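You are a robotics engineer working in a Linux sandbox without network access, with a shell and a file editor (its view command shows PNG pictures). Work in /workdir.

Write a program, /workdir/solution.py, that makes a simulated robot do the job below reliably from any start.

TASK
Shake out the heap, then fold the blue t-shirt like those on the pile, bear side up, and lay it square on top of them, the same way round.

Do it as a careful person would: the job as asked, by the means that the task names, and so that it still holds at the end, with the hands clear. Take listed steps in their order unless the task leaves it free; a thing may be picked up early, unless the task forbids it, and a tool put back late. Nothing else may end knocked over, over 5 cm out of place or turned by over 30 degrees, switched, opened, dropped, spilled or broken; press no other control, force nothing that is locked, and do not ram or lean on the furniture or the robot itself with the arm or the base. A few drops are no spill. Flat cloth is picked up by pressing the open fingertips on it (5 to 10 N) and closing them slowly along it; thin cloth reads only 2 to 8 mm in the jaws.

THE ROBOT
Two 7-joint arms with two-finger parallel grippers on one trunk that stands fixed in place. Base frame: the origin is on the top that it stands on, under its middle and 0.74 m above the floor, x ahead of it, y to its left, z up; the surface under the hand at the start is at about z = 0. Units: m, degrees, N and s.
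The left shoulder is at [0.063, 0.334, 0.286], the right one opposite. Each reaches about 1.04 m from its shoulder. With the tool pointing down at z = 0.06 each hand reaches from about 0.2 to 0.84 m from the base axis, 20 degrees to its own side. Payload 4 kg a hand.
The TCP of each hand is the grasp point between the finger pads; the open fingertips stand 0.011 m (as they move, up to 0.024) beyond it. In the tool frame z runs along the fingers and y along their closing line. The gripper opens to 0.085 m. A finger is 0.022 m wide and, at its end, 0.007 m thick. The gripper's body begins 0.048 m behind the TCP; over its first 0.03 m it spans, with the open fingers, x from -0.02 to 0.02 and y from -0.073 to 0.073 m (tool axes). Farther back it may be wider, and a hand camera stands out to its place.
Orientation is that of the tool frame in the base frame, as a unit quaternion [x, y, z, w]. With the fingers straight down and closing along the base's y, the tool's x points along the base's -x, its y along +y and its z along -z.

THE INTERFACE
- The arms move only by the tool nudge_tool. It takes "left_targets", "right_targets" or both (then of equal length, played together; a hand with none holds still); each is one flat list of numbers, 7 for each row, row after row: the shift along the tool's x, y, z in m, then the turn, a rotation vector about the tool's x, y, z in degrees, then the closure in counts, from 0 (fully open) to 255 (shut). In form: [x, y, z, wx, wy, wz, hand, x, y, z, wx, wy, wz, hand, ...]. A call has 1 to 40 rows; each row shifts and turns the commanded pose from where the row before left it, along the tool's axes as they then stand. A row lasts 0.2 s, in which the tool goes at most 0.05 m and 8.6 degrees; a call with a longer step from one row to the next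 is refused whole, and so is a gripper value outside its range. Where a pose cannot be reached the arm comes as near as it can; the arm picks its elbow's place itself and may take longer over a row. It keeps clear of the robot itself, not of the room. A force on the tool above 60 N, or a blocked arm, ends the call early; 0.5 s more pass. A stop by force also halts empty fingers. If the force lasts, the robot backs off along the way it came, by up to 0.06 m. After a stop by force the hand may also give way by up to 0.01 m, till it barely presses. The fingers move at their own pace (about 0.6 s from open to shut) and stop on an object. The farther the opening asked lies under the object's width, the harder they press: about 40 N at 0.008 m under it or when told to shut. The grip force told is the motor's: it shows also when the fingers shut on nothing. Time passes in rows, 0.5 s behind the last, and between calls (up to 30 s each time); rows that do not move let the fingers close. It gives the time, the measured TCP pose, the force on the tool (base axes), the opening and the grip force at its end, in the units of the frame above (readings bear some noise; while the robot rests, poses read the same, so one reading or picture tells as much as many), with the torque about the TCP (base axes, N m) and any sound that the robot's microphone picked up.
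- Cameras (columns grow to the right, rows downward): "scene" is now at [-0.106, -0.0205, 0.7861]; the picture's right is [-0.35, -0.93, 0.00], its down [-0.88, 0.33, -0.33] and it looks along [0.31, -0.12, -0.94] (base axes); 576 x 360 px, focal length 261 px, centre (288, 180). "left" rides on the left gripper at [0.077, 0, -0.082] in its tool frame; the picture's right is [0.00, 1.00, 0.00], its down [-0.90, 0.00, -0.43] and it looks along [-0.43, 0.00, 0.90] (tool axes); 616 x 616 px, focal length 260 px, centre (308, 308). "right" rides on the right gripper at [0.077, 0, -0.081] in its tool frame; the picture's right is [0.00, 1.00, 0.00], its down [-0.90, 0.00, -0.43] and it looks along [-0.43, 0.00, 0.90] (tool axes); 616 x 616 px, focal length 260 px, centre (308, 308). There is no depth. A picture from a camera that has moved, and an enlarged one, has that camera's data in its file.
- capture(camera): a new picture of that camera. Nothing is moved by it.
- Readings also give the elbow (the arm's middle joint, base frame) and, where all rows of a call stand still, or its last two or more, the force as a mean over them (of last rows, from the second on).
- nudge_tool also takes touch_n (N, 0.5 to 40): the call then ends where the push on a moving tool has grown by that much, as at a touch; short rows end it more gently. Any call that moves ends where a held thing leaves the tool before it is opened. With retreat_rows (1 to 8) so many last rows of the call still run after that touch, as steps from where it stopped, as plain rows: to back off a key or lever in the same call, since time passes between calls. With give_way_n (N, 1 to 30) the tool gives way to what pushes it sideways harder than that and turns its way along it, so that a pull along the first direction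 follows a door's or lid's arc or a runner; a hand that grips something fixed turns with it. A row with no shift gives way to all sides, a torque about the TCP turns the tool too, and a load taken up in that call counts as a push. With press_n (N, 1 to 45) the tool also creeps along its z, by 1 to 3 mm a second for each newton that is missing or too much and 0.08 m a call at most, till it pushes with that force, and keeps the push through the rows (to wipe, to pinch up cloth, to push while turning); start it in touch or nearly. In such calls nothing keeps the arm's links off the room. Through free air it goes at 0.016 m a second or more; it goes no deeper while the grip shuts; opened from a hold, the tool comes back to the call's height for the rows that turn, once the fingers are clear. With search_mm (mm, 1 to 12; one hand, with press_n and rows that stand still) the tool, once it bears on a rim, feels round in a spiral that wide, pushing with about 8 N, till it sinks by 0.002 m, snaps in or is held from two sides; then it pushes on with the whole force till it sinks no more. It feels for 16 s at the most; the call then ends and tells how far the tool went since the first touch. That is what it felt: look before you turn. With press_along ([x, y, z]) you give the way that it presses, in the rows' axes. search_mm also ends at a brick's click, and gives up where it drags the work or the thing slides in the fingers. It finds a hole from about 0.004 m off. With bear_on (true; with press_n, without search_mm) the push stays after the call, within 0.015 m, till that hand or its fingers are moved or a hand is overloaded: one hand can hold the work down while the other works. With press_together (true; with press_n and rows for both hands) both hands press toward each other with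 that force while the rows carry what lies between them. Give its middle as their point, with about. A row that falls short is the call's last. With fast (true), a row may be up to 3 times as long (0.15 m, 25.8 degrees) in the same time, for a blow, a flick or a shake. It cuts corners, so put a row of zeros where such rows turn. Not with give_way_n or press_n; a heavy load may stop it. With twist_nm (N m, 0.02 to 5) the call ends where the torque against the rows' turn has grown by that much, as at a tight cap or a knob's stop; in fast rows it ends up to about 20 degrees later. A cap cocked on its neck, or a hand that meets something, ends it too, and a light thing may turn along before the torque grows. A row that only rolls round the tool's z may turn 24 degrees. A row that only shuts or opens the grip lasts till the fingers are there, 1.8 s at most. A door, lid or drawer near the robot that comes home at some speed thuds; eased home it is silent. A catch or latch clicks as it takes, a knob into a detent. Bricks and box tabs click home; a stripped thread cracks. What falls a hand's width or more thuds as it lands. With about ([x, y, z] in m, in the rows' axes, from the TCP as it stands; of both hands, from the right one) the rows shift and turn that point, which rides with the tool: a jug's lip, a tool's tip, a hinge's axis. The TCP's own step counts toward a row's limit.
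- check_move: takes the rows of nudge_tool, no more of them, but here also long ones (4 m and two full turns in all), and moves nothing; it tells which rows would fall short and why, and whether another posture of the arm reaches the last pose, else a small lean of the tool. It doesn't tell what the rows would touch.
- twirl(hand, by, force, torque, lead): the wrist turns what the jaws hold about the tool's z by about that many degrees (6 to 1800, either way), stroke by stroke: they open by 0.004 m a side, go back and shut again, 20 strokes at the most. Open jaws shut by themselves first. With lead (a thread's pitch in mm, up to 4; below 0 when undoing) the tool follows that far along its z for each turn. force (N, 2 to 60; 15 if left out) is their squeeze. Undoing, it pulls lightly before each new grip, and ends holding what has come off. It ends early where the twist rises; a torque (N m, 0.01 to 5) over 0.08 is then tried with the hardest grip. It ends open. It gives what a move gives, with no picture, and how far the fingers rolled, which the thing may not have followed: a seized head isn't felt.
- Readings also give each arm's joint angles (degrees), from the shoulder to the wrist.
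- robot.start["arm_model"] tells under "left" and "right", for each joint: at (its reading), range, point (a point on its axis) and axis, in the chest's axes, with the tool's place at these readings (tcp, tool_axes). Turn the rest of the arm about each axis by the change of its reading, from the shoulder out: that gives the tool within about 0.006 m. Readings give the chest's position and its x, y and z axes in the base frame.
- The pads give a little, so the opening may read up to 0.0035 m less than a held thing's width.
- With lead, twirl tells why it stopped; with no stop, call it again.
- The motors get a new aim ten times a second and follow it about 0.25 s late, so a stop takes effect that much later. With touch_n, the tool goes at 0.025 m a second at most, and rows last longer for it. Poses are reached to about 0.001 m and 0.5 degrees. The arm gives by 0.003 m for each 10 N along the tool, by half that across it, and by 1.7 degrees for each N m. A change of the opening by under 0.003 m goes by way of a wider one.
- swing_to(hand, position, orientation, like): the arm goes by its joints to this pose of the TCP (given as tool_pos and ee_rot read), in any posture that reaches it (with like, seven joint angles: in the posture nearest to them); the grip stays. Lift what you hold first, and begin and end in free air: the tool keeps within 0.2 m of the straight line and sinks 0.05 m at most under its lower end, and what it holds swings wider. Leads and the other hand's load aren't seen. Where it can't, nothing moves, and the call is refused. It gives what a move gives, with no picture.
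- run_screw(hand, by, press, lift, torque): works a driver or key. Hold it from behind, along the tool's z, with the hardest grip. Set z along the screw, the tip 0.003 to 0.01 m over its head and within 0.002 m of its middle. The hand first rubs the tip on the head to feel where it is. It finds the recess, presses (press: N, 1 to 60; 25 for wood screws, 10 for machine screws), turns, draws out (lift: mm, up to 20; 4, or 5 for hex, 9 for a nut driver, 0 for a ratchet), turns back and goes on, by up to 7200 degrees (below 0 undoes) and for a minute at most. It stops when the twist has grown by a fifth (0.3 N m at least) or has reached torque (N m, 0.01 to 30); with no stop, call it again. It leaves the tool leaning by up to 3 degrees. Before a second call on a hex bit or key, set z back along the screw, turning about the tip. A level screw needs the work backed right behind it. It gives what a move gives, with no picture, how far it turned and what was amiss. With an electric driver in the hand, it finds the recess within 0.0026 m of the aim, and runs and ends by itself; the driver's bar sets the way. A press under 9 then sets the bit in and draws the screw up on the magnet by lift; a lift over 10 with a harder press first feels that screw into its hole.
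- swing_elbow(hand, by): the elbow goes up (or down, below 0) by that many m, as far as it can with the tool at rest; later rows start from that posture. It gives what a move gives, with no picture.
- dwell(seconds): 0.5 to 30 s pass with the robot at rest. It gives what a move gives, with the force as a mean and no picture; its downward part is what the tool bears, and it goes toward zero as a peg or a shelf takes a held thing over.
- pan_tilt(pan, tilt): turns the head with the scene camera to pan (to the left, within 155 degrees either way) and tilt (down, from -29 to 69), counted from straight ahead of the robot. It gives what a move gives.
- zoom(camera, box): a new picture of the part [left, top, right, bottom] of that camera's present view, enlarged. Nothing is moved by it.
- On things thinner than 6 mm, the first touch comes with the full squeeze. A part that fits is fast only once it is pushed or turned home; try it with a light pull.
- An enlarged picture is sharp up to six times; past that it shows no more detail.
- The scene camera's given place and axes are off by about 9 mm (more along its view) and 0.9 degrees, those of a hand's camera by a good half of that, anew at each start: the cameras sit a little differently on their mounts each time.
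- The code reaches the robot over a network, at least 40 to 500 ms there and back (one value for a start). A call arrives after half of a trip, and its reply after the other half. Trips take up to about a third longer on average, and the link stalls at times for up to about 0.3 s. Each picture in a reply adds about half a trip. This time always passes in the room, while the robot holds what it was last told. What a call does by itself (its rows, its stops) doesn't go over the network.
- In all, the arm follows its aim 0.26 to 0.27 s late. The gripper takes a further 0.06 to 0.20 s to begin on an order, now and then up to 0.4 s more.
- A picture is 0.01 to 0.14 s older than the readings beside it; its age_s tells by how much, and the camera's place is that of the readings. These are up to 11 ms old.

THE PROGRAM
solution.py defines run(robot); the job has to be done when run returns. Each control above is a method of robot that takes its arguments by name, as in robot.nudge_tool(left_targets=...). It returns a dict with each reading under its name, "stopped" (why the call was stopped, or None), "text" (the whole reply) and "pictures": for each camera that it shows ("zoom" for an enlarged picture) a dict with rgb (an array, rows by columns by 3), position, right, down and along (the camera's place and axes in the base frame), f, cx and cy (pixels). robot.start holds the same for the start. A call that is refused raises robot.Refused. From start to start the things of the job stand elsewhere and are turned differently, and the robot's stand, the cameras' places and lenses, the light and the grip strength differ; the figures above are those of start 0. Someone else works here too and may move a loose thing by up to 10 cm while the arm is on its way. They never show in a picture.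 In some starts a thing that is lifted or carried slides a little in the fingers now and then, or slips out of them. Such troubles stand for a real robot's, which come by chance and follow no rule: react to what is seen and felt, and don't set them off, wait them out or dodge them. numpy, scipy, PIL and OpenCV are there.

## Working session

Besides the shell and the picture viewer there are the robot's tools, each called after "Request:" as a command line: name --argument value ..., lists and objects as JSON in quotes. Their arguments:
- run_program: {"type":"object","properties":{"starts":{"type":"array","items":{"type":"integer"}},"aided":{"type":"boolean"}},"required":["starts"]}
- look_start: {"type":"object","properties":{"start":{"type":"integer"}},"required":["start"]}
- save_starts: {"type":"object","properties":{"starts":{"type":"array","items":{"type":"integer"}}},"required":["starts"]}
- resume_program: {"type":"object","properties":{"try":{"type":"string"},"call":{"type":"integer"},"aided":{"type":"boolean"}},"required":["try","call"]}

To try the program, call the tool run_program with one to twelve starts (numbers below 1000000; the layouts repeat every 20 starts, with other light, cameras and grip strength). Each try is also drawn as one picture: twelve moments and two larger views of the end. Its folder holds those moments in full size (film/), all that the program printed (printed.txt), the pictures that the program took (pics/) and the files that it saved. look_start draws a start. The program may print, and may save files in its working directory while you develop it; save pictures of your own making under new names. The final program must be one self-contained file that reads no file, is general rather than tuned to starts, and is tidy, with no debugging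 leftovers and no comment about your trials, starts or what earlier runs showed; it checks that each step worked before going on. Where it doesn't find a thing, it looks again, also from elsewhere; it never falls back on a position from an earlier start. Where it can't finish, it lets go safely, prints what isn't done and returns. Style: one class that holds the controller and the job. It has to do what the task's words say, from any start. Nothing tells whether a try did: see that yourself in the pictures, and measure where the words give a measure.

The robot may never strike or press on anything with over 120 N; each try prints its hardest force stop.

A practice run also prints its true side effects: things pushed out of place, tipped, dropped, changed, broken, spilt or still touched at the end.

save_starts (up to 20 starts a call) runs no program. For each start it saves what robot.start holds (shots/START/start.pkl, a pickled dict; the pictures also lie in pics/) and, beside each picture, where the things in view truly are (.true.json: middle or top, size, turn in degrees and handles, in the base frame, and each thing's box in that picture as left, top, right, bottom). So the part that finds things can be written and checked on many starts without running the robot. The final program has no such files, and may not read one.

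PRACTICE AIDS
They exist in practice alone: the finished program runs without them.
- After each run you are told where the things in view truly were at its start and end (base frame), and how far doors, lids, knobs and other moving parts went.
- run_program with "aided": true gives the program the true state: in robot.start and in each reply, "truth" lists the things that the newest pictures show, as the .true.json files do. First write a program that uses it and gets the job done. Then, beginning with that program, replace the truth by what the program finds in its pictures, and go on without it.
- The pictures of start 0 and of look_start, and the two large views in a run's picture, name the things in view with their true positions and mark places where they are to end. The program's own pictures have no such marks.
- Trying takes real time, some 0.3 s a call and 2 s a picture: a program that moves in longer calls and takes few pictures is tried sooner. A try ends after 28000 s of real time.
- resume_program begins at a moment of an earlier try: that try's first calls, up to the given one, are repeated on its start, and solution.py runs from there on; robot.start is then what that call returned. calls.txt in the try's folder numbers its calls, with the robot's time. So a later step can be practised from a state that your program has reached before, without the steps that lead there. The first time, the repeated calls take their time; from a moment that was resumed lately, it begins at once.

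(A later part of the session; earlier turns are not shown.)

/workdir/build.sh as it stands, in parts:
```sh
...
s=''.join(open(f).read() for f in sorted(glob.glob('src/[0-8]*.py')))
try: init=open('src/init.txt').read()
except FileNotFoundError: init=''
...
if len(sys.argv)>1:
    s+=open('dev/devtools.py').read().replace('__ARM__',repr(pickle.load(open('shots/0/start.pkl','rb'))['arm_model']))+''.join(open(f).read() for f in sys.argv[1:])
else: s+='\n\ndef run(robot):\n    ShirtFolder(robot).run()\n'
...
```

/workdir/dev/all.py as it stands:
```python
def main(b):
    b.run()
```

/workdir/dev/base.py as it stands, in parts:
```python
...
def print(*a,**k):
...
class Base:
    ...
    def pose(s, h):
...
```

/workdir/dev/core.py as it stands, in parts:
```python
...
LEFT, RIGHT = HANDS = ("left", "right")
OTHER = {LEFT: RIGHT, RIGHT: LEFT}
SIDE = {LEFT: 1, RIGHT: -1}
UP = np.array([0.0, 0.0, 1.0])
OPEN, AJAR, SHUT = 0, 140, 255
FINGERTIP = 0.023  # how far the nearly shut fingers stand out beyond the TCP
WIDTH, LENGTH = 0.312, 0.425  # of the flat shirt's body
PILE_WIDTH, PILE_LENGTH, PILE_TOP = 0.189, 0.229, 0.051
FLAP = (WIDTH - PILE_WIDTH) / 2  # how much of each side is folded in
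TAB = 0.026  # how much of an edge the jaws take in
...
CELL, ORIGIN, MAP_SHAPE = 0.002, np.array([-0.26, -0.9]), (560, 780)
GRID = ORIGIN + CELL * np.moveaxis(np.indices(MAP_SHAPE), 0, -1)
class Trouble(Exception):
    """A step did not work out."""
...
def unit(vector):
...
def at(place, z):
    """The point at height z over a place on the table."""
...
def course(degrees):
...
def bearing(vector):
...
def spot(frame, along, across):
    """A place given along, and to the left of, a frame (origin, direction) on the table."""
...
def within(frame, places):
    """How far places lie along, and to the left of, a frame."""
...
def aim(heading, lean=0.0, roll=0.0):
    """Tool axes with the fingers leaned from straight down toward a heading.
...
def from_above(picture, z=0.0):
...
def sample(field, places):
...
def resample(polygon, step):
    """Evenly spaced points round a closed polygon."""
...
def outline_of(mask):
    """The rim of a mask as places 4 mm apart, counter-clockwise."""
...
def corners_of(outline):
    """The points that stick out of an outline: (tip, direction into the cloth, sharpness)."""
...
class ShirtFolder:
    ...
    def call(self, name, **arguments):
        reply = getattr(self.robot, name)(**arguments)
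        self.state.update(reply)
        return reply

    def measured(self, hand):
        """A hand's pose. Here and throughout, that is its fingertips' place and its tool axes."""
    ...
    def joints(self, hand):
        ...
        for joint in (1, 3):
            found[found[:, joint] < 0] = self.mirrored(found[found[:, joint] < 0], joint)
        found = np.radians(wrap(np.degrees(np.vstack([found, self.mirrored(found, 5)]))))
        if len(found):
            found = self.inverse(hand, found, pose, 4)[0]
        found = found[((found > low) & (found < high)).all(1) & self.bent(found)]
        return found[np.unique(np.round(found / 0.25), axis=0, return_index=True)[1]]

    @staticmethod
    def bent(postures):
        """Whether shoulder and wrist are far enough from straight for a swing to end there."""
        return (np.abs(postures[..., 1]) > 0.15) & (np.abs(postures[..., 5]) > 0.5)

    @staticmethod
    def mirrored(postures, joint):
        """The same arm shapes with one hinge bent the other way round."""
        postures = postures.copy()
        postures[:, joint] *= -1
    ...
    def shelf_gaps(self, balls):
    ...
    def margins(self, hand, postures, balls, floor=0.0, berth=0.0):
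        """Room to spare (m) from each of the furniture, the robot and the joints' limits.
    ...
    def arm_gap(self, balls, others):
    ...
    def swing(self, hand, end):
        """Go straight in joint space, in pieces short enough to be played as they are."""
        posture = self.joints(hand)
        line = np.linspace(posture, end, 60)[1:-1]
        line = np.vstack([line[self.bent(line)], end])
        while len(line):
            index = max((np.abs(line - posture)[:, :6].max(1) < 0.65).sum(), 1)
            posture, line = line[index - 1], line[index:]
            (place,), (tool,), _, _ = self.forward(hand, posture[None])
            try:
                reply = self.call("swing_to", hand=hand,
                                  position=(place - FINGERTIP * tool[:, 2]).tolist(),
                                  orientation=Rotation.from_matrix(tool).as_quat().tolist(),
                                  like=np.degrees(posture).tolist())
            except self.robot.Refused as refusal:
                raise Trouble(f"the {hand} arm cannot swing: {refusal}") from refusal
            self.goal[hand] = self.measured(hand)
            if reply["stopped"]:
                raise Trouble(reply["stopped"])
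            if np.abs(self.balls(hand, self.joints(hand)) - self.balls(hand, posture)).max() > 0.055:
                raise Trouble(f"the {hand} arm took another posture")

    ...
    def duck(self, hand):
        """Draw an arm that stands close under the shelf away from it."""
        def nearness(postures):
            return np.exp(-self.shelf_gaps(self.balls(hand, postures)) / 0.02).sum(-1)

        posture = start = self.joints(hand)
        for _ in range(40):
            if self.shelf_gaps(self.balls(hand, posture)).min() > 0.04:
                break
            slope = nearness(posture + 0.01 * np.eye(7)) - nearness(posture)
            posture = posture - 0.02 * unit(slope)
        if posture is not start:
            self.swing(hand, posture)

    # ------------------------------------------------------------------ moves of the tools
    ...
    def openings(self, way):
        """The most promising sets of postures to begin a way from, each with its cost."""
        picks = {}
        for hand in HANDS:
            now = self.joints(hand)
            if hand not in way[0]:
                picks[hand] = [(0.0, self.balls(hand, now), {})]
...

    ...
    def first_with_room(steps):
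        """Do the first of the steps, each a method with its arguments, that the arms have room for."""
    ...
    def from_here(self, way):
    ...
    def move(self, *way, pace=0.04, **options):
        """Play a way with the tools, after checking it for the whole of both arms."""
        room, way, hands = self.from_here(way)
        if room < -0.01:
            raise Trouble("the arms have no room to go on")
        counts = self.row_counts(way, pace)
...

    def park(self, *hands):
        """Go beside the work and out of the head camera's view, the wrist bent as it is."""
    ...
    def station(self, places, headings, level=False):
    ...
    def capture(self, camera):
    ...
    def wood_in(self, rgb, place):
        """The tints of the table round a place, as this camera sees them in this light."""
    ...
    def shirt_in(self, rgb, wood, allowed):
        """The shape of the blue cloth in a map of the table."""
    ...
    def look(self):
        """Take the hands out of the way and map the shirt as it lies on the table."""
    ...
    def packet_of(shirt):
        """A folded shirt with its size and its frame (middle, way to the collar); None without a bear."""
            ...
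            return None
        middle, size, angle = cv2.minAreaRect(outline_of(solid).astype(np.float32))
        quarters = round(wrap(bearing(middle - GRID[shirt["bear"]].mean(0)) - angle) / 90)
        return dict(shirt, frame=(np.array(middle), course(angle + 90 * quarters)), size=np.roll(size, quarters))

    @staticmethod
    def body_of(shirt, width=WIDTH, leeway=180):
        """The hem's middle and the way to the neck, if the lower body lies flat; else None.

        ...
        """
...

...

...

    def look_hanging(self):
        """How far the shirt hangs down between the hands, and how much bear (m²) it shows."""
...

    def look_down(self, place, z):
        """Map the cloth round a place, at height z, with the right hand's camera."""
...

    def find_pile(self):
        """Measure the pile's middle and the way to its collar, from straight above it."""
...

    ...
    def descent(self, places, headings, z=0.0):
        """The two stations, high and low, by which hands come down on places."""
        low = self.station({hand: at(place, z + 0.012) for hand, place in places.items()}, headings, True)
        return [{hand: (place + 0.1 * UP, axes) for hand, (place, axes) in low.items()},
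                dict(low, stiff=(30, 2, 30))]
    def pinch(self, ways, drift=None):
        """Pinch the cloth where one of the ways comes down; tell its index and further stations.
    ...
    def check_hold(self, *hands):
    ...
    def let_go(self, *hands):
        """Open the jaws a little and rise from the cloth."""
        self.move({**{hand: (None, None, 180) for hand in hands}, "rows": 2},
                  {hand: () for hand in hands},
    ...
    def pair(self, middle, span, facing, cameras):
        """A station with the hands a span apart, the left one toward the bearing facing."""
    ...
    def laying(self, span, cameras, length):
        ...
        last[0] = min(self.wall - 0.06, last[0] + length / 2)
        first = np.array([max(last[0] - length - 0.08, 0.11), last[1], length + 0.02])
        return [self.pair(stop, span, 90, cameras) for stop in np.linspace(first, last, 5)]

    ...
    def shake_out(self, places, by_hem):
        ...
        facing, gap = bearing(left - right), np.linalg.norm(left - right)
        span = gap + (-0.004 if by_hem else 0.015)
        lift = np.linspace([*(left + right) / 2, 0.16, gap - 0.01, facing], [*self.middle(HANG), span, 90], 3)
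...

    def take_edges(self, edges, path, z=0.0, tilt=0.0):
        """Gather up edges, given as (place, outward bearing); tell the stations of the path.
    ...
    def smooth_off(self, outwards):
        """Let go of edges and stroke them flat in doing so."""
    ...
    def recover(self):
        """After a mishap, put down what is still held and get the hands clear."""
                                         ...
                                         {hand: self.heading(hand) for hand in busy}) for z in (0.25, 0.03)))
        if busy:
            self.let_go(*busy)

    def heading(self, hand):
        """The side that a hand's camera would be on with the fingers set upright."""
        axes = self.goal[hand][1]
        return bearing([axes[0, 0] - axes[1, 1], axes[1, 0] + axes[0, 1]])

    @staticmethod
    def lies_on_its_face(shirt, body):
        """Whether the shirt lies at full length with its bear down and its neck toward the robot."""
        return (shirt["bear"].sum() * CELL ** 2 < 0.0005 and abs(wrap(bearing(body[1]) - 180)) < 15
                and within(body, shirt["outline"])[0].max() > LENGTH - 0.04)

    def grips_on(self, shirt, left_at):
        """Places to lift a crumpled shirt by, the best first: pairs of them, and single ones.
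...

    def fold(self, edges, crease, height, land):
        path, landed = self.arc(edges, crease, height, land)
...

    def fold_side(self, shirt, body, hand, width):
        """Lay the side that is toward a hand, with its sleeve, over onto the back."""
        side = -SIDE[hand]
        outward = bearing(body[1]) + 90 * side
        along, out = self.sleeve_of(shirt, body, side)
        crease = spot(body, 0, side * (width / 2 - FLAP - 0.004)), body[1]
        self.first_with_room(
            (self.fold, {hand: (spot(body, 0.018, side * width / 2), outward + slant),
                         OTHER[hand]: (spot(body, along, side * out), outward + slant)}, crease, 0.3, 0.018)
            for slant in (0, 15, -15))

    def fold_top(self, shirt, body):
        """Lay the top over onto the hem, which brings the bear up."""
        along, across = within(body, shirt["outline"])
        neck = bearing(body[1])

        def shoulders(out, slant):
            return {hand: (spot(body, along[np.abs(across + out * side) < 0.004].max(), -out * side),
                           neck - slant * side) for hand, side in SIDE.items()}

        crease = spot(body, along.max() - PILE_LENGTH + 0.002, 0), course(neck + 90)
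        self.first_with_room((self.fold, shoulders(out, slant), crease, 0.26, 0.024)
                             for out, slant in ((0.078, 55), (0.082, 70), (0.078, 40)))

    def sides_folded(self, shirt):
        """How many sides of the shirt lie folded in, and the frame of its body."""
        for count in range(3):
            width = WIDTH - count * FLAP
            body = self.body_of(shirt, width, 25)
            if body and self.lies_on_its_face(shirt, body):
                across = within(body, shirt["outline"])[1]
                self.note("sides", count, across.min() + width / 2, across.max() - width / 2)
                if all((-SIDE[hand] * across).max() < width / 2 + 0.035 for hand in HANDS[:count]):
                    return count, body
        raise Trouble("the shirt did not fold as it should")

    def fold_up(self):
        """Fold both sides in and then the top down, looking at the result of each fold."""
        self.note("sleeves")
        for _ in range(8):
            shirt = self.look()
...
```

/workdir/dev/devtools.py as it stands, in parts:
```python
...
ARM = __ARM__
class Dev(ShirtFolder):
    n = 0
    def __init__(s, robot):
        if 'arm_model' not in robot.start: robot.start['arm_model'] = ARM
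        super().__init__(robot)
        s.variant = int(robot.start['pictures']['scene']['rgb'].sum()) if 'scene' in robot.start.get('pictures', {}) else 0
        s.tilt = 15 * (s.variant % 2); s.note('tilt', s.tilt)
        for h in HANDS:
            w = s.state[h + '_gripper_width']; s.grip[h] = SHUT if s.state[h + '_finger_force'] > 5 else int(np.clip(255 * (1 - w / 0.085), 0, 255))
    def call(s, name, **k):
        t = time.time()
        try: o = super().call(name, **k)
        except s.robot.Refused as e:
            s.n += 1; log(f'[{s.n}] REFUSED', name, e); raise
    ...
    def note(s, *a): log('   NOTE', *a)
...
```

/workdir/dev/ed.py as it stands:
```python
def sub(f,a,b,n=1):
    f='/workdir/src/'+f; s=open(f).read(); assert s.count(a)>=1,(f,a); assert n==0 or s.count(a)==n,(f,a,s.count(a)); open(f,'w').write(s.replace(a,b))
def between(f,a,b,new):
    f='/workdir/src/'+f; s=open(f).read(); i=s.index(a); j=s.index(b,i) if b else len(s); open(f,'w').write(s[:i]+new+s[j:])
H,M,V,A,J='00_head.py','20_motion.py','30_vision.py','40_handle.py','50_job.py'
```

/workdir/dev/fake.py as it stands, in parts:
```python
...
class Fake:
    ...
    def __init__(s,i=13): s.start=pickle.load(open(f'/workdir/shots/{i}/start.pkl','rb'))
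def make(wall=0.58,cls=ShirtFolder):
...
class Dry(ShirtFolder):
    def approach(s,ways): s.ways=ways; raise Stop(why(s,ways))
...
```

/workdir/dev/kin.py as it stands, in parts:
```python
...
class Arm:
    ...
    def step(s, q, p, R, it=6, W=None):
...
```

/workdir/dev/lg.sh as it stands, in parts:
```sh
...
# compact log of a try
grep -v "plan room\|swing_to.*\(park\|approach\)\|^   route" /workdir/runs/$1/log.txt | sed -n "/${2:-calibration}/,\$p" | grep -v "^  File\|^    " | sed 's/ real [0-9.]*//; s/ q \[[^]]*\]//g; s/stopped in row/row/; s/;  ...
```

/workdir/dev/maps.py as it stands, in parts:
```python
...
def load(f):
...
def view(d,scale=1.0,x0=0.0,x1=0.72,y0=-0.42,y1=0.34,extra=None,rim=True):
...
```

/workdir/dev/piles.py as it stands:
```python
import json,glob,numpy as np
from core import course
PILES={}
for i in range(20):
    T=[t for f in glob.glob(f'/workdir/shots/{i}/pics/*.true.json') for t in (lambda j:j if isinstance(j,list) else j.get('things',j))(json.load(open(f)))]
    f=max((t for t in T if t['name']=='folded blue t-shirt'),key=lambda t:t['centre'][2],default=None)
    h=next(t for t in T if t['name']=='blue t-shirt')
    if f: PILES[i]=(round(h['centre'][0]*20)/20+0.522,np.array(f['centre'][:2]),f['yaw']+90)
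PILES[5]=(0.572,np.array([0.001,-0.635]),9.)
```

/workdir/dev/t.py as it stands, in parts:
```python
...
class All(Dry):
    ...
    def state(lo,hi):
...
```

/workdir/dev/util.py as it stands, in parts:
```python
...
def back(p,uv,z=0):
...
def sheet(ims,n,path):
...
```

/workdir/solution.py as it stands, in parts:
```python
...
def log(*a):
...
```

View /workdir/pics/a.png

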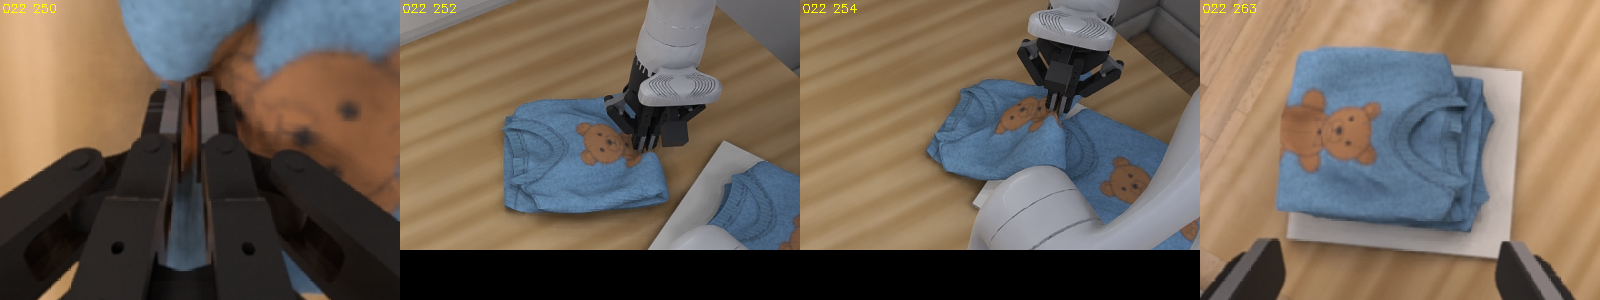

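```bash
cd /workdir; dev/notes.sh 020 'packet \[|sides' | cut -c1-600; sed -n '/^\[491\]/,/^\[515\]/p' runs/020_start13/log.txt | grep -v swing_to | sed 's/ real [0-9.]*//' | cut -c1-330; python3 - <<'P'
import re,glob,numpy as np
out=[]
for d in sorted(glob.glob('/workdir/runs/020_start*')):
    prev=None
    for l in open(d+'/log.txt'):
        if 'nudge_tool' in l and ' pinch' in l:
            cur={h:(np.array(eval(p)),float(w)) for h,p,w in re.findall(r'\| ([lr]) (\[[^]]*\]) w (\S+)',l)}; t=float(re.findall(r' t=(\S+)',l)[0])
            for h,(p,w) in cur.items():
                if w<0.025 and prev and h in prev: out.append(('edge' if 'take_edges' in l else 'tip',(p-prev[h][0])[0],w,t-t0,p[0]))
            prev=cur; t0=t
for k in ('edge','tip'):
    A=np.array([o[1:] for o in out if o[0]==k]); print(k,len(A),np.percentile(A,[0,5,25,50,75,95,100],axis=0).round(4).T, (A[:,1]<0.0008).sum())
P
```

```text
== 020_start1

== 020_start10
152:sides 0 -0.053 0.050 | 176:sides 1 0.001 0.047 | 201:sides 2 -0.008 -0.007 | 220:packet [0.213 0.195] 0.006 | 231:packet [0.213 0.195] 0.006
== 020_start11

== 020_start13
443:sides 0 -0.034 0.059 | 467:sides 1 -0.001 0.065 | 491:sides 2 0.000 0.001 | 515:packet [0.205 0.199] 0.006 | 526:packet [0.206 0.2 ] 0.006
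== 020_start15
159:sides 0 -0.022 0.027 | 182:sides 1 0.001 0.040 | 656:sides 0 -0.026 0.054 | 680:sides 1 -0.002 0.053 | 703:sides 2 0.002 -0.001 | 730:packet [0.202 0.201] 0.008 | 739:packet [0.203 0.2 ] 0.008
== 020_start16
137:sides 0 -0.071 0.069 | 157:sides 1 0.000 0.067 | 183:sides 2 -0.005 -0.000 | 200:packet [0.212 0.196] 0.007 | 207:packet [0.212 0.196] 0.007
== 020_start17
360:sides 0 -0.024 0.047 | 385:sides 1 -0.013 0.038 | 574:sides 0 -0.038 0.042 | 594:sides 1 -0.006 0.052 | 970:sides 0 -0.031 0.054
== 020_start18
520:sides 0 -0.032 0.029 | 544:sides 1 0.003 0.037 | 567:sides 2 -0.001 0.003 | 592:packet [0.225 0.226] 0.006 | 601:packet [0.225 0.226] 0.005
== 020_start5
172:sides 0 -0.029 0.037 | 195:sides 2 -0.036 0.060 | 441:sides 0 -0.022 0.038 | 600:sides 0 -0.016 0.057 | 624:sides 1 0.001 0.067 | 647:sides 2 -0.006 0.007 | 685:packet [0.204 0.229] 0.006 | 694:packet [0.204 0.229] 0.006
== 020_start6
139:sides 0 -0.033 0.042 | 159:sides 2 -0.031 0.066 | 630:sides 0 -0.055 0.036 | 649:sides 1 0.003 0.038 | 673:sides 2 0.001 -0.003 | 689:packet [0.228 0.187] 0.008 | 696:packet [0.228 0.186] 0.008
== 020_start7
167:sides 0 -0.020 0.043 | 190:sides 1 -0.000 0.019 | 371:sides 0 -0.029 0.038 | 394:sides 1 -0.002 0.049 | 620:sides 0 -0.035 0.041 | 642:sides 1 0.001 0.044 | 665:sides 2 0.004 -0.002 | 700:packet [0.213 0.194] 0.008 | 709:packet [0.212 0.194] 0.008
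== 020_start9
152:sides 0 -0.049 0.044 | 179:sides 1 -0.015 0.033 | 201:sides 2 -0.034 6.624e-05 | 224:packet [0.207 0.215] 0.005 | 233:packet [0.207 0.215] 0.005
[491] zoom t=1181.8 close_up<look<fold_up
   truth {'own_corners': [[0.5, 0.033, 0.042], [0.511, -0.075, 0.01], [0.276, 0.019, 0.029], [0.209, 0.048, 0.018]], 'neck': [0.14, -0.01, 0.005], 'lies_open': 0.46, 'top_z': 0.05}
   NOTE packet None 0.0
   NOTE sides 2 0.0001029632504793293 0.0010309288710750736
   plan room 0.020 under way False lean 7 cpu 0.22
[494] swing_elbow t=1188.3 approach<pinch<take_edges<fold | r [0.2599, -0.0845, 0.131] w 0.0165 F [0.5, 0.2, 0.7] q [-23, 77, -97, 119, 50, 67, 51] m 0.059
   route 3 cpu 0.01
[501] nudge_tool t=1204.5 pinch<take_edges<fold | l [0.1702, 0.0768, 0.0305] w 0.0384 F [0.3, -0.5, 0.3] q [-10, 64, -57, 131, 35, 26, 80] m 0.029 e 0.9 | r [0.2594, -0.0846, 0.0306] w 0.0389 F [-0.9, 0.4, -0.2] q [-22, 86, -84, 122, 64, 60, 51] m 0.045 e 1.0
[502] nudge_tool t=1206.7 pinch<take_edges<fold | l [0.1754, 0.0612, 0.0286] w 0.0041 F [-1.1, 2.5, 6.5] q [-8, 65, -57, 129, 34, 26, 80] m 0.035 e 4.8 | r [0.2684, -0.0699, 0.0291] w 0.0029 F [-1.7, -2.4, 9.0] q [-20, 86, -84, 119, 64, 60, 51] m 0.040 e 3.3
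[503] nudge_tool t=1212.0 fold<first_with_room<fold_top | l [0.5337, 0.0412, 0.0381] w 0.0036 F [0.2, 0.0, 1.2] q [15, 57, -35, 127, -35, -61, 50] m 0.019 e 1.7 | r [0.4397, -0.0852, 0.0405] w 0.0029 F [0.3, 0.1, 1.1] q [-31, 70, -69, 127, 110, 30, -77] m 0.039 e 2.2
   plan room 0.007 under way True lean 23 cpu 0.11
[504] nudge_tool t=1218.9 smooth_off<fold<first_with_room | l [0.5477, 0.058, 0.0365] w 0.0169 F [-0.6, -0.9, 3.0] q [32, 65, -27, 122, -51, -82, 54] m 0.006 e 1.7 | r [0.4565, -0.1109, 0.043] w 0.0166 F [0.2, 0.6, 0.2] q [-34, 67, -66, 125, 99, 24, -65] m 0.029 e 2.7
   plan room 0.008 under way True lean 12 cpu 0.02
[505] nudge_tool t=1220.1 smooth_off<fold<first_with_room | l [0.5461, 0.061, 0.1337] w 0.0165 F [-0.1, -0.2, -0.2] q [32, 54, -25, 131, -46, -85, 58] m 0.009 e 1.5 | r [0.4551, -0.1103, 0.1435] w 0.0166 F [0.3, -0.6, -0.7] q [-40, 60, -82, 122, 70, 32, -46] m 0.031 e 2.4
   route 3 cpu 0.57
   route 2 cpu 0.11
[515] zoom t=1238.6 close_up<look<fold_up
edge 91 [[-1.200e-03 -5.000e-04  1.800e-03  3.900e-03  5.800e-03  1.740e-02
   1.960e-02]
 [ 1.700e-03  1.900e-03  2.500e-03  3.200e-03  4.200e-03  5.700e-03
   7.100e-03]
 [ 2.200e+00  2.200e+00  2.200e+00  2.400e+00  2.400e+00  2.800e+00
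   3.000e+00]
 [ 1.666e-01  1.866e-01  2.206e-01  3.121e-01  5.094e-01  6.046e-01
   6.441e-01]] 0
tip 383 [[-4.600e-03 -1.100e-03 -1.000e-04  6.000e-04  1.500e-03  4.800e-03
   1.850e-02]
 [ 0.000e+00  1.000e-04  2.800e-03  4.000e-03  6.400e-03  7.500e-03
   8.900e-03]
 [ 2.500e+00  3.400e+00  7.700e+00  8.400e+00  9.200e+00  1.290e+01
   1.350e+01]
 [ 1.342e-01  2.132e-01  2.765e-01  4.202e-01  5.078e-01  5.466e-01
   6.478e-01]] 26
```

```bash
cd /workdir; cat > /tmp/a4.py <<'P'
import sys; sys.path.insert(0,'/workdir/dev')
from maps import *
ims=[]
for s,n in ((16,200),(10,220),(9,224),(6,689),(7,700),(15,730),(18,592),(5,685)):
    D=load(f'/workdir/runs/020_start{s}/map{n}.pkl'); x,y=GRID[D['mask']].mean(0)
    t=[t for t in D['truth'] if t['name']=='blue t-shirt'][0]
    def ex(im,px): cv2.polylines(im,[np.array([px(p) for p in t['corners']])],True,(0,0,255))
    ims.append(cv2.resize(view(D,2.8,x-0.15,x+0.15,y-0.15,y+0.15,extra=ex),(420,420))); print(s,t['top_z'],D['bear'].sum()*4e-6)
util.sheet(ims,4,'/workdir/pics/a.png')
P
python3 /tmp/a4.py
```

```text
16 0.039 0.0072
10 0.043 0.006588
9 0.055 0.005895999999999999
6 0.05 0.00878
7 0.044 0.008236
15 0.053 0.008308
18 0.05 0.006016
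5 0.045 0.006584
```

View /workdir/pics/a.png

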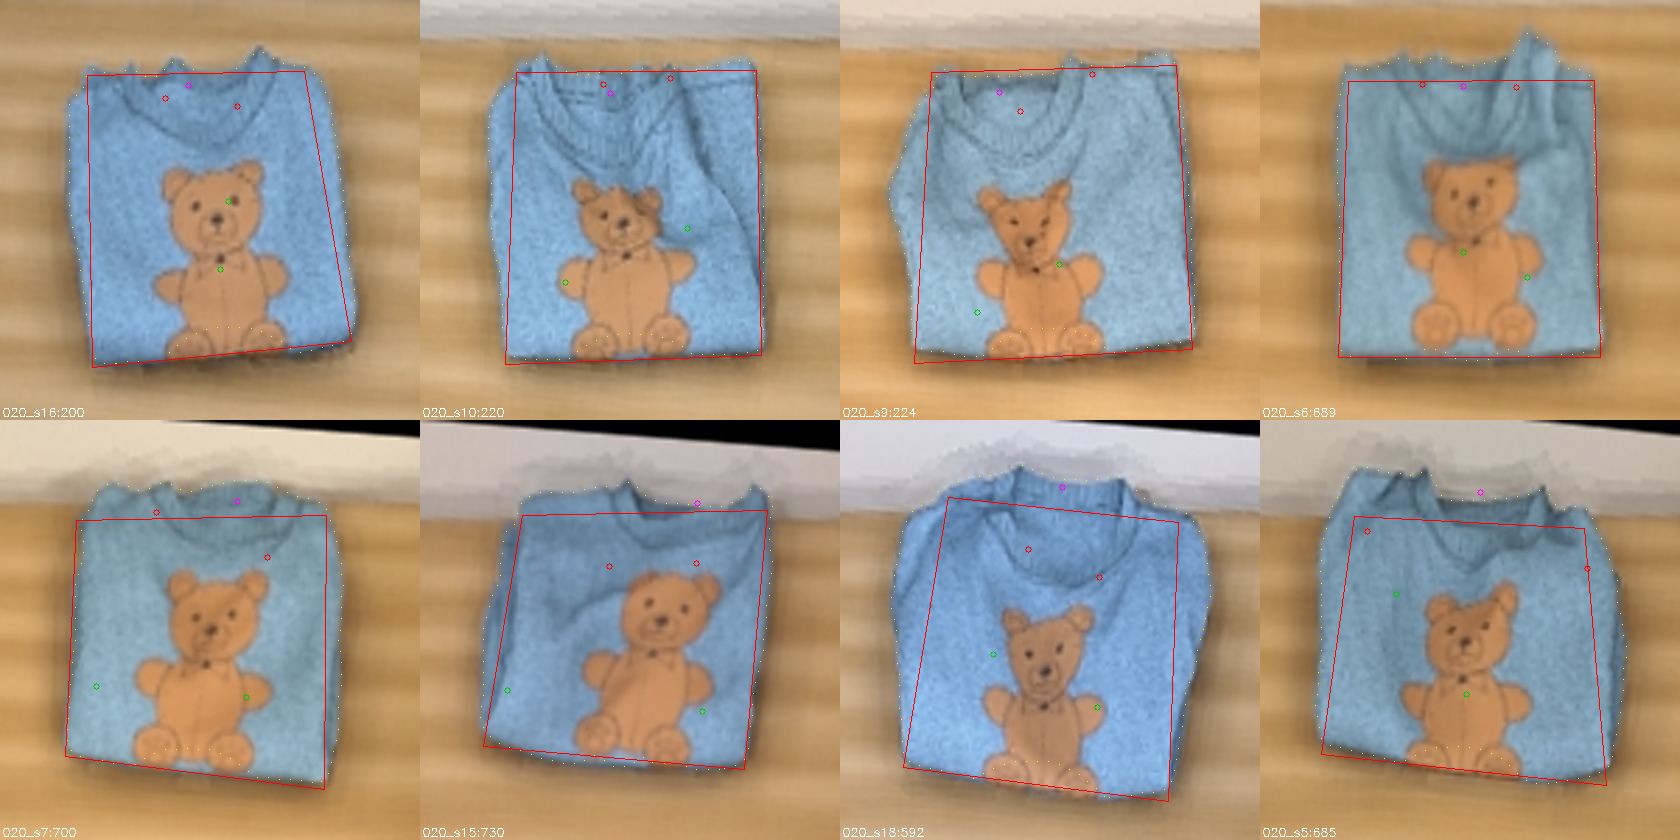

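```bash
cd /workdir; cp -r src /tmp/src_020; python3 - <<'P'
import sys; sys.path.insert(0,'dev')
from ed import *
sub(H,'OPEN, AJAR, SHUT = 0, 140, 255','OPEN, AJAR, LOOSE, SHUT = 0, 140, 180, 255')
sub(M,'''        reply = getattr(self.robot, name)(**arguments)
''','''        try:
            reply = getattr(self.robot, name)(**arguments)
        except self.robot.Refused as refusal:
            raise Trouble(f"{name} was refused: {refusal}") from refusal
''')
between(M,'''            try:
                reply = self.call("swing_to"''','            self.goal[hand] = self.measured(hand)\n            if reply','''            reply = self.call("swing_to", hand=hand, position=(place - FINGERTIP * tool[:, 2]).tolist(),
                              orientation=Rotation.from_matrix(tool).as_quat().tolist(),
                              like=np.degrees(posture).tolist())
''')
between(M,'        def nearness(postures):','        if posture is not start:','''        def nearness(postures):
            balls = self.balls(hand, postures)
            rooms = np.vstack([self.shelf_gaps(balls).T, self.margins(hand, postures, balls, 0.11) - 0.02,
                               self.arm_gap(balls, self.balls(OTHER[hand], self.joints(OTHER[hand])))])
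            return np.exp(-rooms / 0.02).sum(0)

        posture = start = self.joints(hand)
        for _ in range(40):
            if self.shelf_gaps(self.balls(hand, posture)).min() > 0.04:
                break
            posture = posture - 0.02 * unit(nearness(posture + 0.01 * np.eye(7)) - nearness(posture[None]))
''')
sub(M,'''        if room < -0.01:
            raise Trouble("the arms have no room to go on")''','''        if room < -0.01 and room < self.from_here([dict.fromkeys(hands, ())])[0] - 0.004:
            raise Trouble("the arms have no room to go on")''')
# vision
sub(V,'''        middle, size, angle = cv2.minAreaRect(outline_of(solid).astype(np.float32))
''','''        hull = cv2.convexHull(outline_of(solid).astype(np.float32))[:, 0]
        middle, size, angle = cv2.minAreaRect(hull)
''')
sub(V,'''        return dict(shirt, frame=(np.array(middle), course(angle + 90 * quarters)), size=np.roll(size, quarters))''','''        return dict(shirt, outline=resample(hull, 0.004), size=np.roll(size, quarters),
                    frame=(np.array(middle), course(angle + 90 * quarters)))''')
between(V,'    def body_of(','    def look_hanging','''    def body_of(shirt, width=WIDTH, laid_out=False):
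        """The hem's middle and the way to the neck, if the lower body lies flat; else None.

        Of a shirt that has been laid out it is known that the hem is toward the wall.
        """
        mask = shirt["mask"]
        depth = CELL * (ndimage.distance_transform_edt(mask) - ndimage.distance_transform_edt(~mask))
        rim = np.array([(0, across) for across in np.linspace(-0.42, 0.42, 16) * width]
                       + [(along, side * width / 2) for side in (1, -1)
                          for along in np.linspace(0.03, 0.18, 10)])

        def misses(pose):
            return sample(depth, spot((pose[:2], course(pose[2])), *rim.T))

        tips = [corner[0] for corner in corners_of(shirt["outline"])]
        guesses = [[*shirt["middle"] + [0.2, 0], 180]] if laid_out else [
            [*(a + b) / 2, bearing(b - a) + 90] for a, b in itertools.permutations(tips, 2)
            if abs(np.linalg.norm(b - a) - width) < 0.06
            and (shirt["middle"] - a) @ course(bearing(b - a) + 90) > 0.08]
        if not guesses:
            return None
        best = min((optimize.least_squares(misses, guess, loss="soft_l1", f_scale=0.006, x_scale=[0.01, 0.01, 3])
                    for guess in guesses), key=lambda fit: fit.cost)
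        body = best.x[:2], course(best.x[2])
        along, across = within(body, GRID)
        inside = (along > 0.012) & (along < 0.19) & (np.abs(across) < width / 2 - 0.015)
        beside = (along < 0.17) & ((along < -0.015) | (np.abs(across) > width / 2 + 0.02))
        amiss = ((inside & ~mask) | (beside & mask)).sum() * CELL ** 2
        return body if amiss < (0.003 if laid_out else 0.002) else None

''')
between(V,'    def look_down(','    def find_pile','''    def look_down(self, place, z, allowed=True):
        """Map the cloth round a place, at height z, with the right hand's camera."""
        self.approach([[{RIGHT: (at(place - 0.09 * course(heading), 0.26), aim(heading, 30)),
                         "stiff": (3, 3, 1)}] for heading in (120, 150, 180, 210, 240)])
        self.move({RIGHT: (None, None, OPEN)}, {"rows": 3})
        rgb = from_above(self.capture(RIGHT), z)
        self.move({RIGHT: (None, None, LOOSE)})
        return self.shirt_in(rgb, self.wood_in(rgb, place + [0.08, 0.12]),
                             (np.linalg.norm(GRID - place, axis=-1) < 0.3) & allowed)

    def off_pile(self, margin):
        """The map's cells that are farther than a margin from the pile."""
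        along, across = within(self.pile, GRID)
        return (np.abs(along) > PILE_LENGTH / 2 + margin) | (np.abs(across) > PILE_WIDTH / 2 + margin)

''')
# handling
sub(A,'''        low = self.station({hand: at(place, z + 0.012) for hand, place in places.items()}, headings, True)
''','''        low = self.station({hand: np.array([min(place[0], self.wall - 0.03), place[1], z + 0.012])
                            for hand, place in places.items()}, headings, True)
''')
sub(A,'(None, None, 180)','(None, None, LOOSE)')
sub(A,'span = gap + (-0.004 if by_hem else 0.015)','span = max(gap - 0.004, 0.255) if by_hem else gap + 0.015')
sub(A,'''        first = np.array([max(last[0] - length - 0.08, 0.11), last[1], length + 0.02])
        return [self.pair(stop, span, 90, cameras) for stop in np.linspace(first, last, 5)]''','''        first = np.array([max(last[0] - length - 0.04, 0.11), last[1], length - 0.035])
        return [self.pair(stop, span, 90, cameras) for stop in (first + 0.055 * UP, *np.linspace(first, last, 5))]''')
between(A,'    def take_edges','    @staticmethod\n    def arc','''    def take_edges(self, edges, path, rounded=False):
        """Gather up edges, given as (place, outward bearing); tell the stations of the path.

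        The path lists (fingertip places, turns of the jaws since the pinch) for the hands.
        A rounded edge is met aslant from outside, so that the jaws close round its crest.
        """
        ways = []
        for sides in itertools.product((90, -90), repeat=len(edges)):
            headings = {hand: edges[hand][1] + side for hand, side in zip(edges, sides)}
            starts = {hand: place - (TAB - 0.017) * course(outward) for hand, (place, outward) in edges.items()}
            high, low = self.descent(starts, headings)
            if rounded:
                high = {hand: (low[hand][0] + at(0.07 * course(outward), 0.07), low[hand][1])
                        for hand, (_, outward) in edges.items()}
            ways.append([high, low] + [self.station(places, {hand: headings[hand] + turns[hand] for hand in edges})
                                       for places, turns in path])
        return self.pinch(ways, {hand: -0.017 * course(edges[hand][1]) for hand in edges})[1]

''')
# job
sub(J,'''        for hand in HANDS:
            self.duck(hand)
''','''        self.move({hand: (None, None, LOOSE) for hand in HANDS})
        for hand in HANDS:
            self.duck(hand)
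''')
sub(J,'''        if busy:
            self.let_go(*busy)
''','''        if busy:
            with contextlib.suppress(Trouble):
                self.move({hand: (None, None, LOOSE) for hand in busy})
                self.let_go(*busy)

    def persist(self, step, times):
        """Do a step, and begin it anew where it goes wrong."""
        for _ in range(times - 1):
            try:
                return step()
            except Trouble as trouble:
                self.note("again", step.__name__, trouble)
                self.recover()
        return step()
''')
sub(J,'> LENGTH - 0.04)','> LENGTH - 0.05)')
between(J,'    def grips_on(','    @staticmethod\n    def sleeve_of','''    def fetch(self):
        """Look for the shirt with a hand's camera, and carry it to the free table."""
        place, z = None, 0.0
        for view in (spot(self.pile, 0.15, 0), np.array([0.36, -0.4]), self.middle(0)[:2]):
            with contextlib.suppress(Trouble):
                depth = ndimage.distance_transform_edt(self.look_down(view, 0.02, self.off_pile(0.04))["mask"])
                place = GRID.reshape(-1, 2)[depth.argmax()]
                break
        if place is None and self.reached_pile:
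            place, z = spot(self.pile, 0.04, 0), PILE_TOP + 0.005
        if place is None:
            raise Trouble("the shirt is not to be seen")
        stops = at(place, 0.2), at(place, 0.4), at((0.33, place[1]), 0.42), self.middle(0.42), self.middle(0.08)
        self.move(*self.pinch([self.descent({RIGHT: place}, {RIGHT: heading}, z)
                               + [self.station({RIGHT: stop}, {RIGHT: heading}) for stop in stops]
                               for heading in (90, -90, 0, 180)])[1])
        self.let_go(RIGHT)
        self.reached_pile = False

    def find_shirt(self):
        """Map the shirt on the free table, after fetching it there if need be."""
        with contextlib.suppress(Trouble):
            shirt = self.look()
            if shirt["middle"][1] > -0.36:
                return shirt
        self.fetch()
        return self.look()

    def corner_pairs(self, tips, left_at, by_hem):
        """Pairs of corners to shake the shirt by, the best first, without the one just left.

        Sharp corners far apart open it most; those a body's width apart may be the hem's.
        """
        pairs = []
        for (a, _, sharp_a), (b, _, sharp_b) in itertools.combinations(tips, 2):
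            gap = np.linalg.norm(a - b)
            fresh = any(all(np.linalg.norm(tip - place) > 0.11 for place in left_at) for tip in (a, b))
            if fresh and by_hem and 0.15 < gap < 0.31:
                pairs.append((sharp_a + sharp_b + self.random.uniform(0, 20), a, b))
            if fresh and not by_hem and gap > 0.27:
                pairs.append((1000 * gap + min(sharp_a, 90) + min(sharp_b, 90), a, b))
        return [pair[1:] for pair in sorted(pairs, key=lambda pair: -pair[0])]

    def single_grips(self, shirt, tips):
        """Places to lift the shirt by with one hand, the best first."""
        tips = tips + [(shirt["middle"], self.random.uniform(0, 180), 0)]
        return [tip[:2] for tip in sorted(tips, key=lambda tip: (
            0.3 * abs(tip[0][0] - 0.4) - np.linalg.norm(tip[0] - shirt["middle"])
            - 0.0005 * min(tip[2], 90) + self.random.uniform(0, 0.02)))]

    def spread(self):
        """Shake the shirt out till it lies flat and ready for folding."""
        left_at, by_corners, by_hem, misses = [], 0, 0, 0
        for _ in range(20):
            shirt = self.persist(self.find_shirt, 3)
            body = self.body_of(shirt)
            self.note("spread", bool(body), shirt["area"], body and within(body, shirt["outline"])[0].max())
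            if body and self.lies_on_its_face(shirt, body) and shirt["area"] > 0.127 - 0.003 * by_hem:
                return
            tips = [(tip + (TAB + 0.015 * (misses % 4)) * inward, bearing(inward), sharpness)
                    for tip, inward, sharpness in corners_of(shirt["outline"])]
            steps = []
            if body and by_hem < 5:
                steps += [(self.shake_out, spot(body, 0.014, np.array([1, -1]) * (WIDTH / 2 - 0.016)), True)]
            if by_corners in (2, 4):
                steps += [(self.shake_out, pair, True) for pair in self.corner_pairs(tips, left_at, True)[:2]]
            if by_corners < 6:
                steps += [(self.shake_out, pair, False) for pair in self.corner_pairs(tips, left_at, False)[:2]]
            steps += [(self.draw_out, *grip) for grip in self.single_grips(shirt, tips)]
            try:
                left_at, misses = self.first_with_room(steps), 0
                by_corners, by_hem = (by_corners + (not body), by_hem + bool(body)) if left_at else (0, 0)
            except Trouble as trouble:
                self.note("trouble", trouble)
                left_at, misses = [], misses + 1
                self.recover()
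        raise Trouble("the shirt could not be shaken out flat")

''')
between(J,'    @staticmethod\n    def sleeve_of','    def fold(','')
between(J,'    def fold_side(',None,'''    def fold_side(self, shirt, body, hand, width):
        """Lay the side that is toward a hand, with its sleeve, over onto the back."""
        side = -SIDE[hand]
        outward = bearing(body[1]) + 90 * side
        along, across = within(body, shirt["outline"])
        sleeve = shirt["outline"][np.argmax(side * across + 0.25 * along - (along < 0.2))]
        edge = (side * across)[along < 0.04].max()
        hem = spot(body, 0.018, side * np.clip(edge, width / 2 - 0.025, width / 2 + 0.01))
        crease = spot(body, 0, side * (width / 2 - FLAP - 0.004)), body[1]
        self.first_with_room((self.fold, {hand: (hem, outward + slant), OTHER[hand]: (sleeve, outward + slant)},
                              crease, 0.3, 0.018) for slant in (0, 15, -15))

    def fold_top(self, shirt, body):
        """Lay the top over onto the hem, which brings the bear up."""
        cells = GRID[shirt["mask"]]
        along = within(body, cells)[0]
        lower, upper = cells[along < 0.12].mean(0), cells[along > along.max() - 0.12].mean(0)
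        strip, neck = (upper, unit(upper - lower)), bearing(upper - lower)
        along, across = within(strip, shirt["outline"])

        def shoulder(out):
            return spot(strip, along[np.abs(across - out) < 0.004].max(initial=along.max() - 0.04), out)

        to_wall = self.wall - spot(strip, along.max(), 0)[0]
        crease = spot(strip, along.max() - min(PILE_LENGTH + 0.007, to_wall / 2), 0), course(neck + 90)
        self.first_with_room(
            (self.fold, {hand: (shoulder(-out * side), neck - slant * side) for hand, side in SIDE.items()},
             crease, 0.26, 0.024) for out, slant in ((0.078, 55), (0.082, 70), (0.078, 40)))

    def sides_folded(self, shirt):
        """How many sides of the shirt lie folded in, and the frame of its body."""
        for count in range(3):
            width = WIDTH - count * FLAP
            body = self.body_of(shirt, width, laid_out=True)
            if body:
                along, across = within(body, shirt["outline"])
                self.note("sides", count, across.min() + width / 2, across.max() - width / 2, along.max())
                if along.max() > LENGTH - 0.07 and all(
                        (-SIDE[hand] * across).max() < width / 2 + 0.04 for hand in HANDS[:count]):
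                    return count, body
        raise Trouble("the shirt did not fold as it should")

    def folded(self, shirt):
        """The shirt as a packet, if it has the pile's size and shows its bear; else None."""
        packet = self.packet_of(shirt)
        if packet:
            self.note("packet", packet["size"], bearing(packet["frame"][1]), shirt["bear"].sum() * CELL ** 2)
        if (packet and np.abs(packet["size"] - [PILE_LENGTH, PILE_WIDTH]).max() < 0.05
                and packet["bear"].sum() * CELL ** 2 > 0.004):
            return packet
        return None

    def fold_up(self):
        """Fold both sides in and then the top down, looking at the result of each fold."""
        self.note("sleeves")
        for _ in range(8):
            shirt = self.look()
            if self.folded(shirt):
                return
            count, body = self.sides_folded(shirt)
            try:
                if count < 2:
                    self.fold_side(shirt, body, HANDS[count], WIDTH - count * FLAP)
                else:
                    self.fold_top(shirt, body)
            except Trouble as trouble:
                self.note("trouble", trouble)
                self.recover()
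        raise Trouble("the shirt could not be folded")

    def slide_path(self, fold):
        """The path on which the packet, drawn by the middle of its fold, ends square on the pile.

        The packet trails like a cart, so the path is laid out for its axle. The hand rises
        before the pile, so that the packet's corners clear the pile's edge.
        """
        axle = 0.15
        end, corner = axle - PILE_LENGTH / 2 + 0.006, spot(self.pile, 0.28, 0)
        stops = [spot(fold, axle, 0), spot(fold, axle - 0.1, 0),
                 np.array([max(corner[0] + 0.07, 0.32), max(corner[1] + 0.1, self.pile[0][1] + 0.05)]),
                 corner, spot(self.pile, end, 0)]
        track = interpolate.BSpline([0, 0, 0, 1, 2, 3, 3, 3], stops, 2)
        path = []
        for share in np.linspace(0, 3, 22)[1:]:
            ahead = unit(track(share, 1))
            place = track(share) + (axle - TAB) * ahead
            z = np.interp(np.linalg.norm(place - spot(self.pile, end - axle + TAB, 0)),
                          [0, 0.06, 0.15, 0.26, 0.34], [0.072, 0.08, 0.11, 0.11, 0.025])
            path.append(({RIGHT: at(place, z)}, {RIGHT: bearing(-ahead) - bearing(fold[1])}))
        return path

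    def stack(self):
        """Draw the folded shirt onto the pile, and check that it lies square there."""
        self.find_pile()
        packet = self.folded(self.look())
        if packet is None or abs(bearing(packet["frame"][1]) - 30) > 70:
            raise Trouble("the folded shirt does not lie ready")
        frame = packet["middle"], packet["frame"][1]
        along, across = within(frame, packet["outline"])
        fold = spot(frame, along[np.abs(across) < 0.015].min() + 0.002, 0), frame[1]
        way = self.take_edges({RIGHT: (fold[0], bearing(-fold[1]))}, self.slide_path(fold), rounded=True)
        self.reached_pile = True
        self.move(*way, pace=0.025)
        self.check_hold(RIGHT)
        self.smooth_off({RIGHT: bearing(-self.pile[1])})

    def check_stack(self):
        """See that the shirt lies on the pile, square, bear up and the same way round."""
        top = self.folded(self.look_down(self.pile[0], PILE_TOP + 0.02))
        if top is None:
            raise Trouble("the shirt does not lie folded on the pile")
        along, across = within(self.pile, GRID[top["bear"]])
        slant = np.degrees(np.arctan2(2 * np.cov(along, across)[0, 1], along.var() - across.var())) / 2
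        overhang = (top["mask"] & self.off_pile(0.03)).sum() * CELL ** 2
        self.note("stacked", along.mean(), across.mean(), slant, overhang)
        if not (-0.08 < along.mean() < 0 and abs(across.mean()) < 0.03 and abs(slant) < 20 and overhang < 0.001):
            raise Trouble("the shirt does not lie square on the pile")

    def do_job(self):
        self.spread()
        self.fold_up()
        self.persist(self.stack, 2)
        self.persist(self.check_stack, 2)

    def run(self):
        try:
            self.persist(self.get_ready, 3)
            self.persist(self.do_job, 4)
        except Trouble as trouble:
            self.recover()
            print(f"The shirt is not folded and stacked as asked: {trouble}.")
        if self.wall:
            with contextlib.suppress(Trouble):
                self.park()
''')
sub(J,'"""Draw the folded shirt onto the pile, and check that it lies square there."""','"""Draw the folded shirt onto the pile."""')
open('src/init.txt','a').write('        self.reached_pile = False\n')
s=open('dev/devtools.py').read()
s=s.replace("        s.tilt = 15 * (s.variant % 2); s.note('tilt', s.tilt)\n","").replace("except s.robot.Refused as e:","except Trouble as e:")
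s=s.replace("        t = time.time()\n        try: o","        t = time.time()\n        if s.state['t'] > s.t0 + CAP: raise RuntimeError('time cap')\n        try: o").replace("        super().__init__(robot)\n","        super().__init__(robot); s.t0 = s.state['t']\n").replace("class Dev(","CAP = 900\nclass Dev(")
open('dev/devtools.py','w').write(s)
P
cat src/init.txt; ./build.sh dev/all.py
cat > /tmp/a5.py <<'P'
import sys,re; sys.path.insert(0,'/workdir/dev')
from maps import *
from fake import *
from piles import PILES
class Dk(ShirtFolder):
    def swing(s,h,e):
        L=np.linspace(s.joints(h),e,10); M=s.margins(h,L,s.balls(h,L)); s.out+=f' {h[0]} d{np.degrees(np.abs(e-L[0]).max()):.0f} shelf {M[0,[0,1,-1]]} wall {M[1,[0,-1]]} rest {M[2:].min():.3f}'; s.state[h+'_joint angles']=np.degrees(e)
for i in range(20):
    b=Dk(Fake(i)); b.wall=PILES[i][0]; b.out=''
    for h in HANDS: b.duck(h)
    print(i,b.out)
b=make(); b.note=lambda *a:0
for d in sorted(glob.glob('/workdir/runs/020_start*')):
    out=[]
    for l in open(d+'/log.txt'):
        m=re.match(r'\[(\d+)\] zoom.*fold_up',l)
        if m:
            D=load(f'{d}/map{int(m.group(1)):03d}.pkl'); sh=dict(mask=D['mask'],bear=D['bear'],outline=outline_of(D['mask']),middle=GRID[D['mask']].mean(0))
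            t=[t for t in D['truth'] if t['name']=='blue t-shirt'][0]
            try: r='P' if b.folded(sh) else b.sides_folded(sh)[0]
            except Trouble: r='X'
            out.append(f'{m.group(1)}:{r}'+(f"({D['mask'].sum()*4e-6:.3f} {t['lies_open']})" if r==0 else ''))
    print(d[-7:],*out)
P
python3 /tmp/a5.py
```

```text
        self.mount = np.zeros(6)
        self.wood = None
        self.pile = None
        self.lane = 0.0
        self.reached_pile = False
0  l d7 shelf [-0.011 -0.007  0.03 ] wall [0.156 0.241] rest 0.112 r d10 shelf [-0.024 -0.019  0.027] wall [0.18  0.232] rest 0.073
1  l d9 shelf [-0.024 -0.019  0.026] wall [0.105 0.194] rest 0.072 r d11 shelf [-0.013 -0.01   0.027] wall [0.255 0.274] rest 0.025
2  r d8 shelf [-0.03  -0.025  0.027] wall [0.231 0.26 ] rest 0.066
3  l d3 shelf [-0.01  -0.006  0.026] wall [0.261 0.302] rest 0.084 r d7 shelf [-0.038 -0.029  0.028] wall [0.202 0.219] rest 0.090Traceback (most recent call last):
  File "/tmp/a5.py", line 9, in <module>
    b=Dk(Fake(i)); b.wall=PILES[i][0]; b.out=''
                          ~~~~~^^^
KeyError: 4
```

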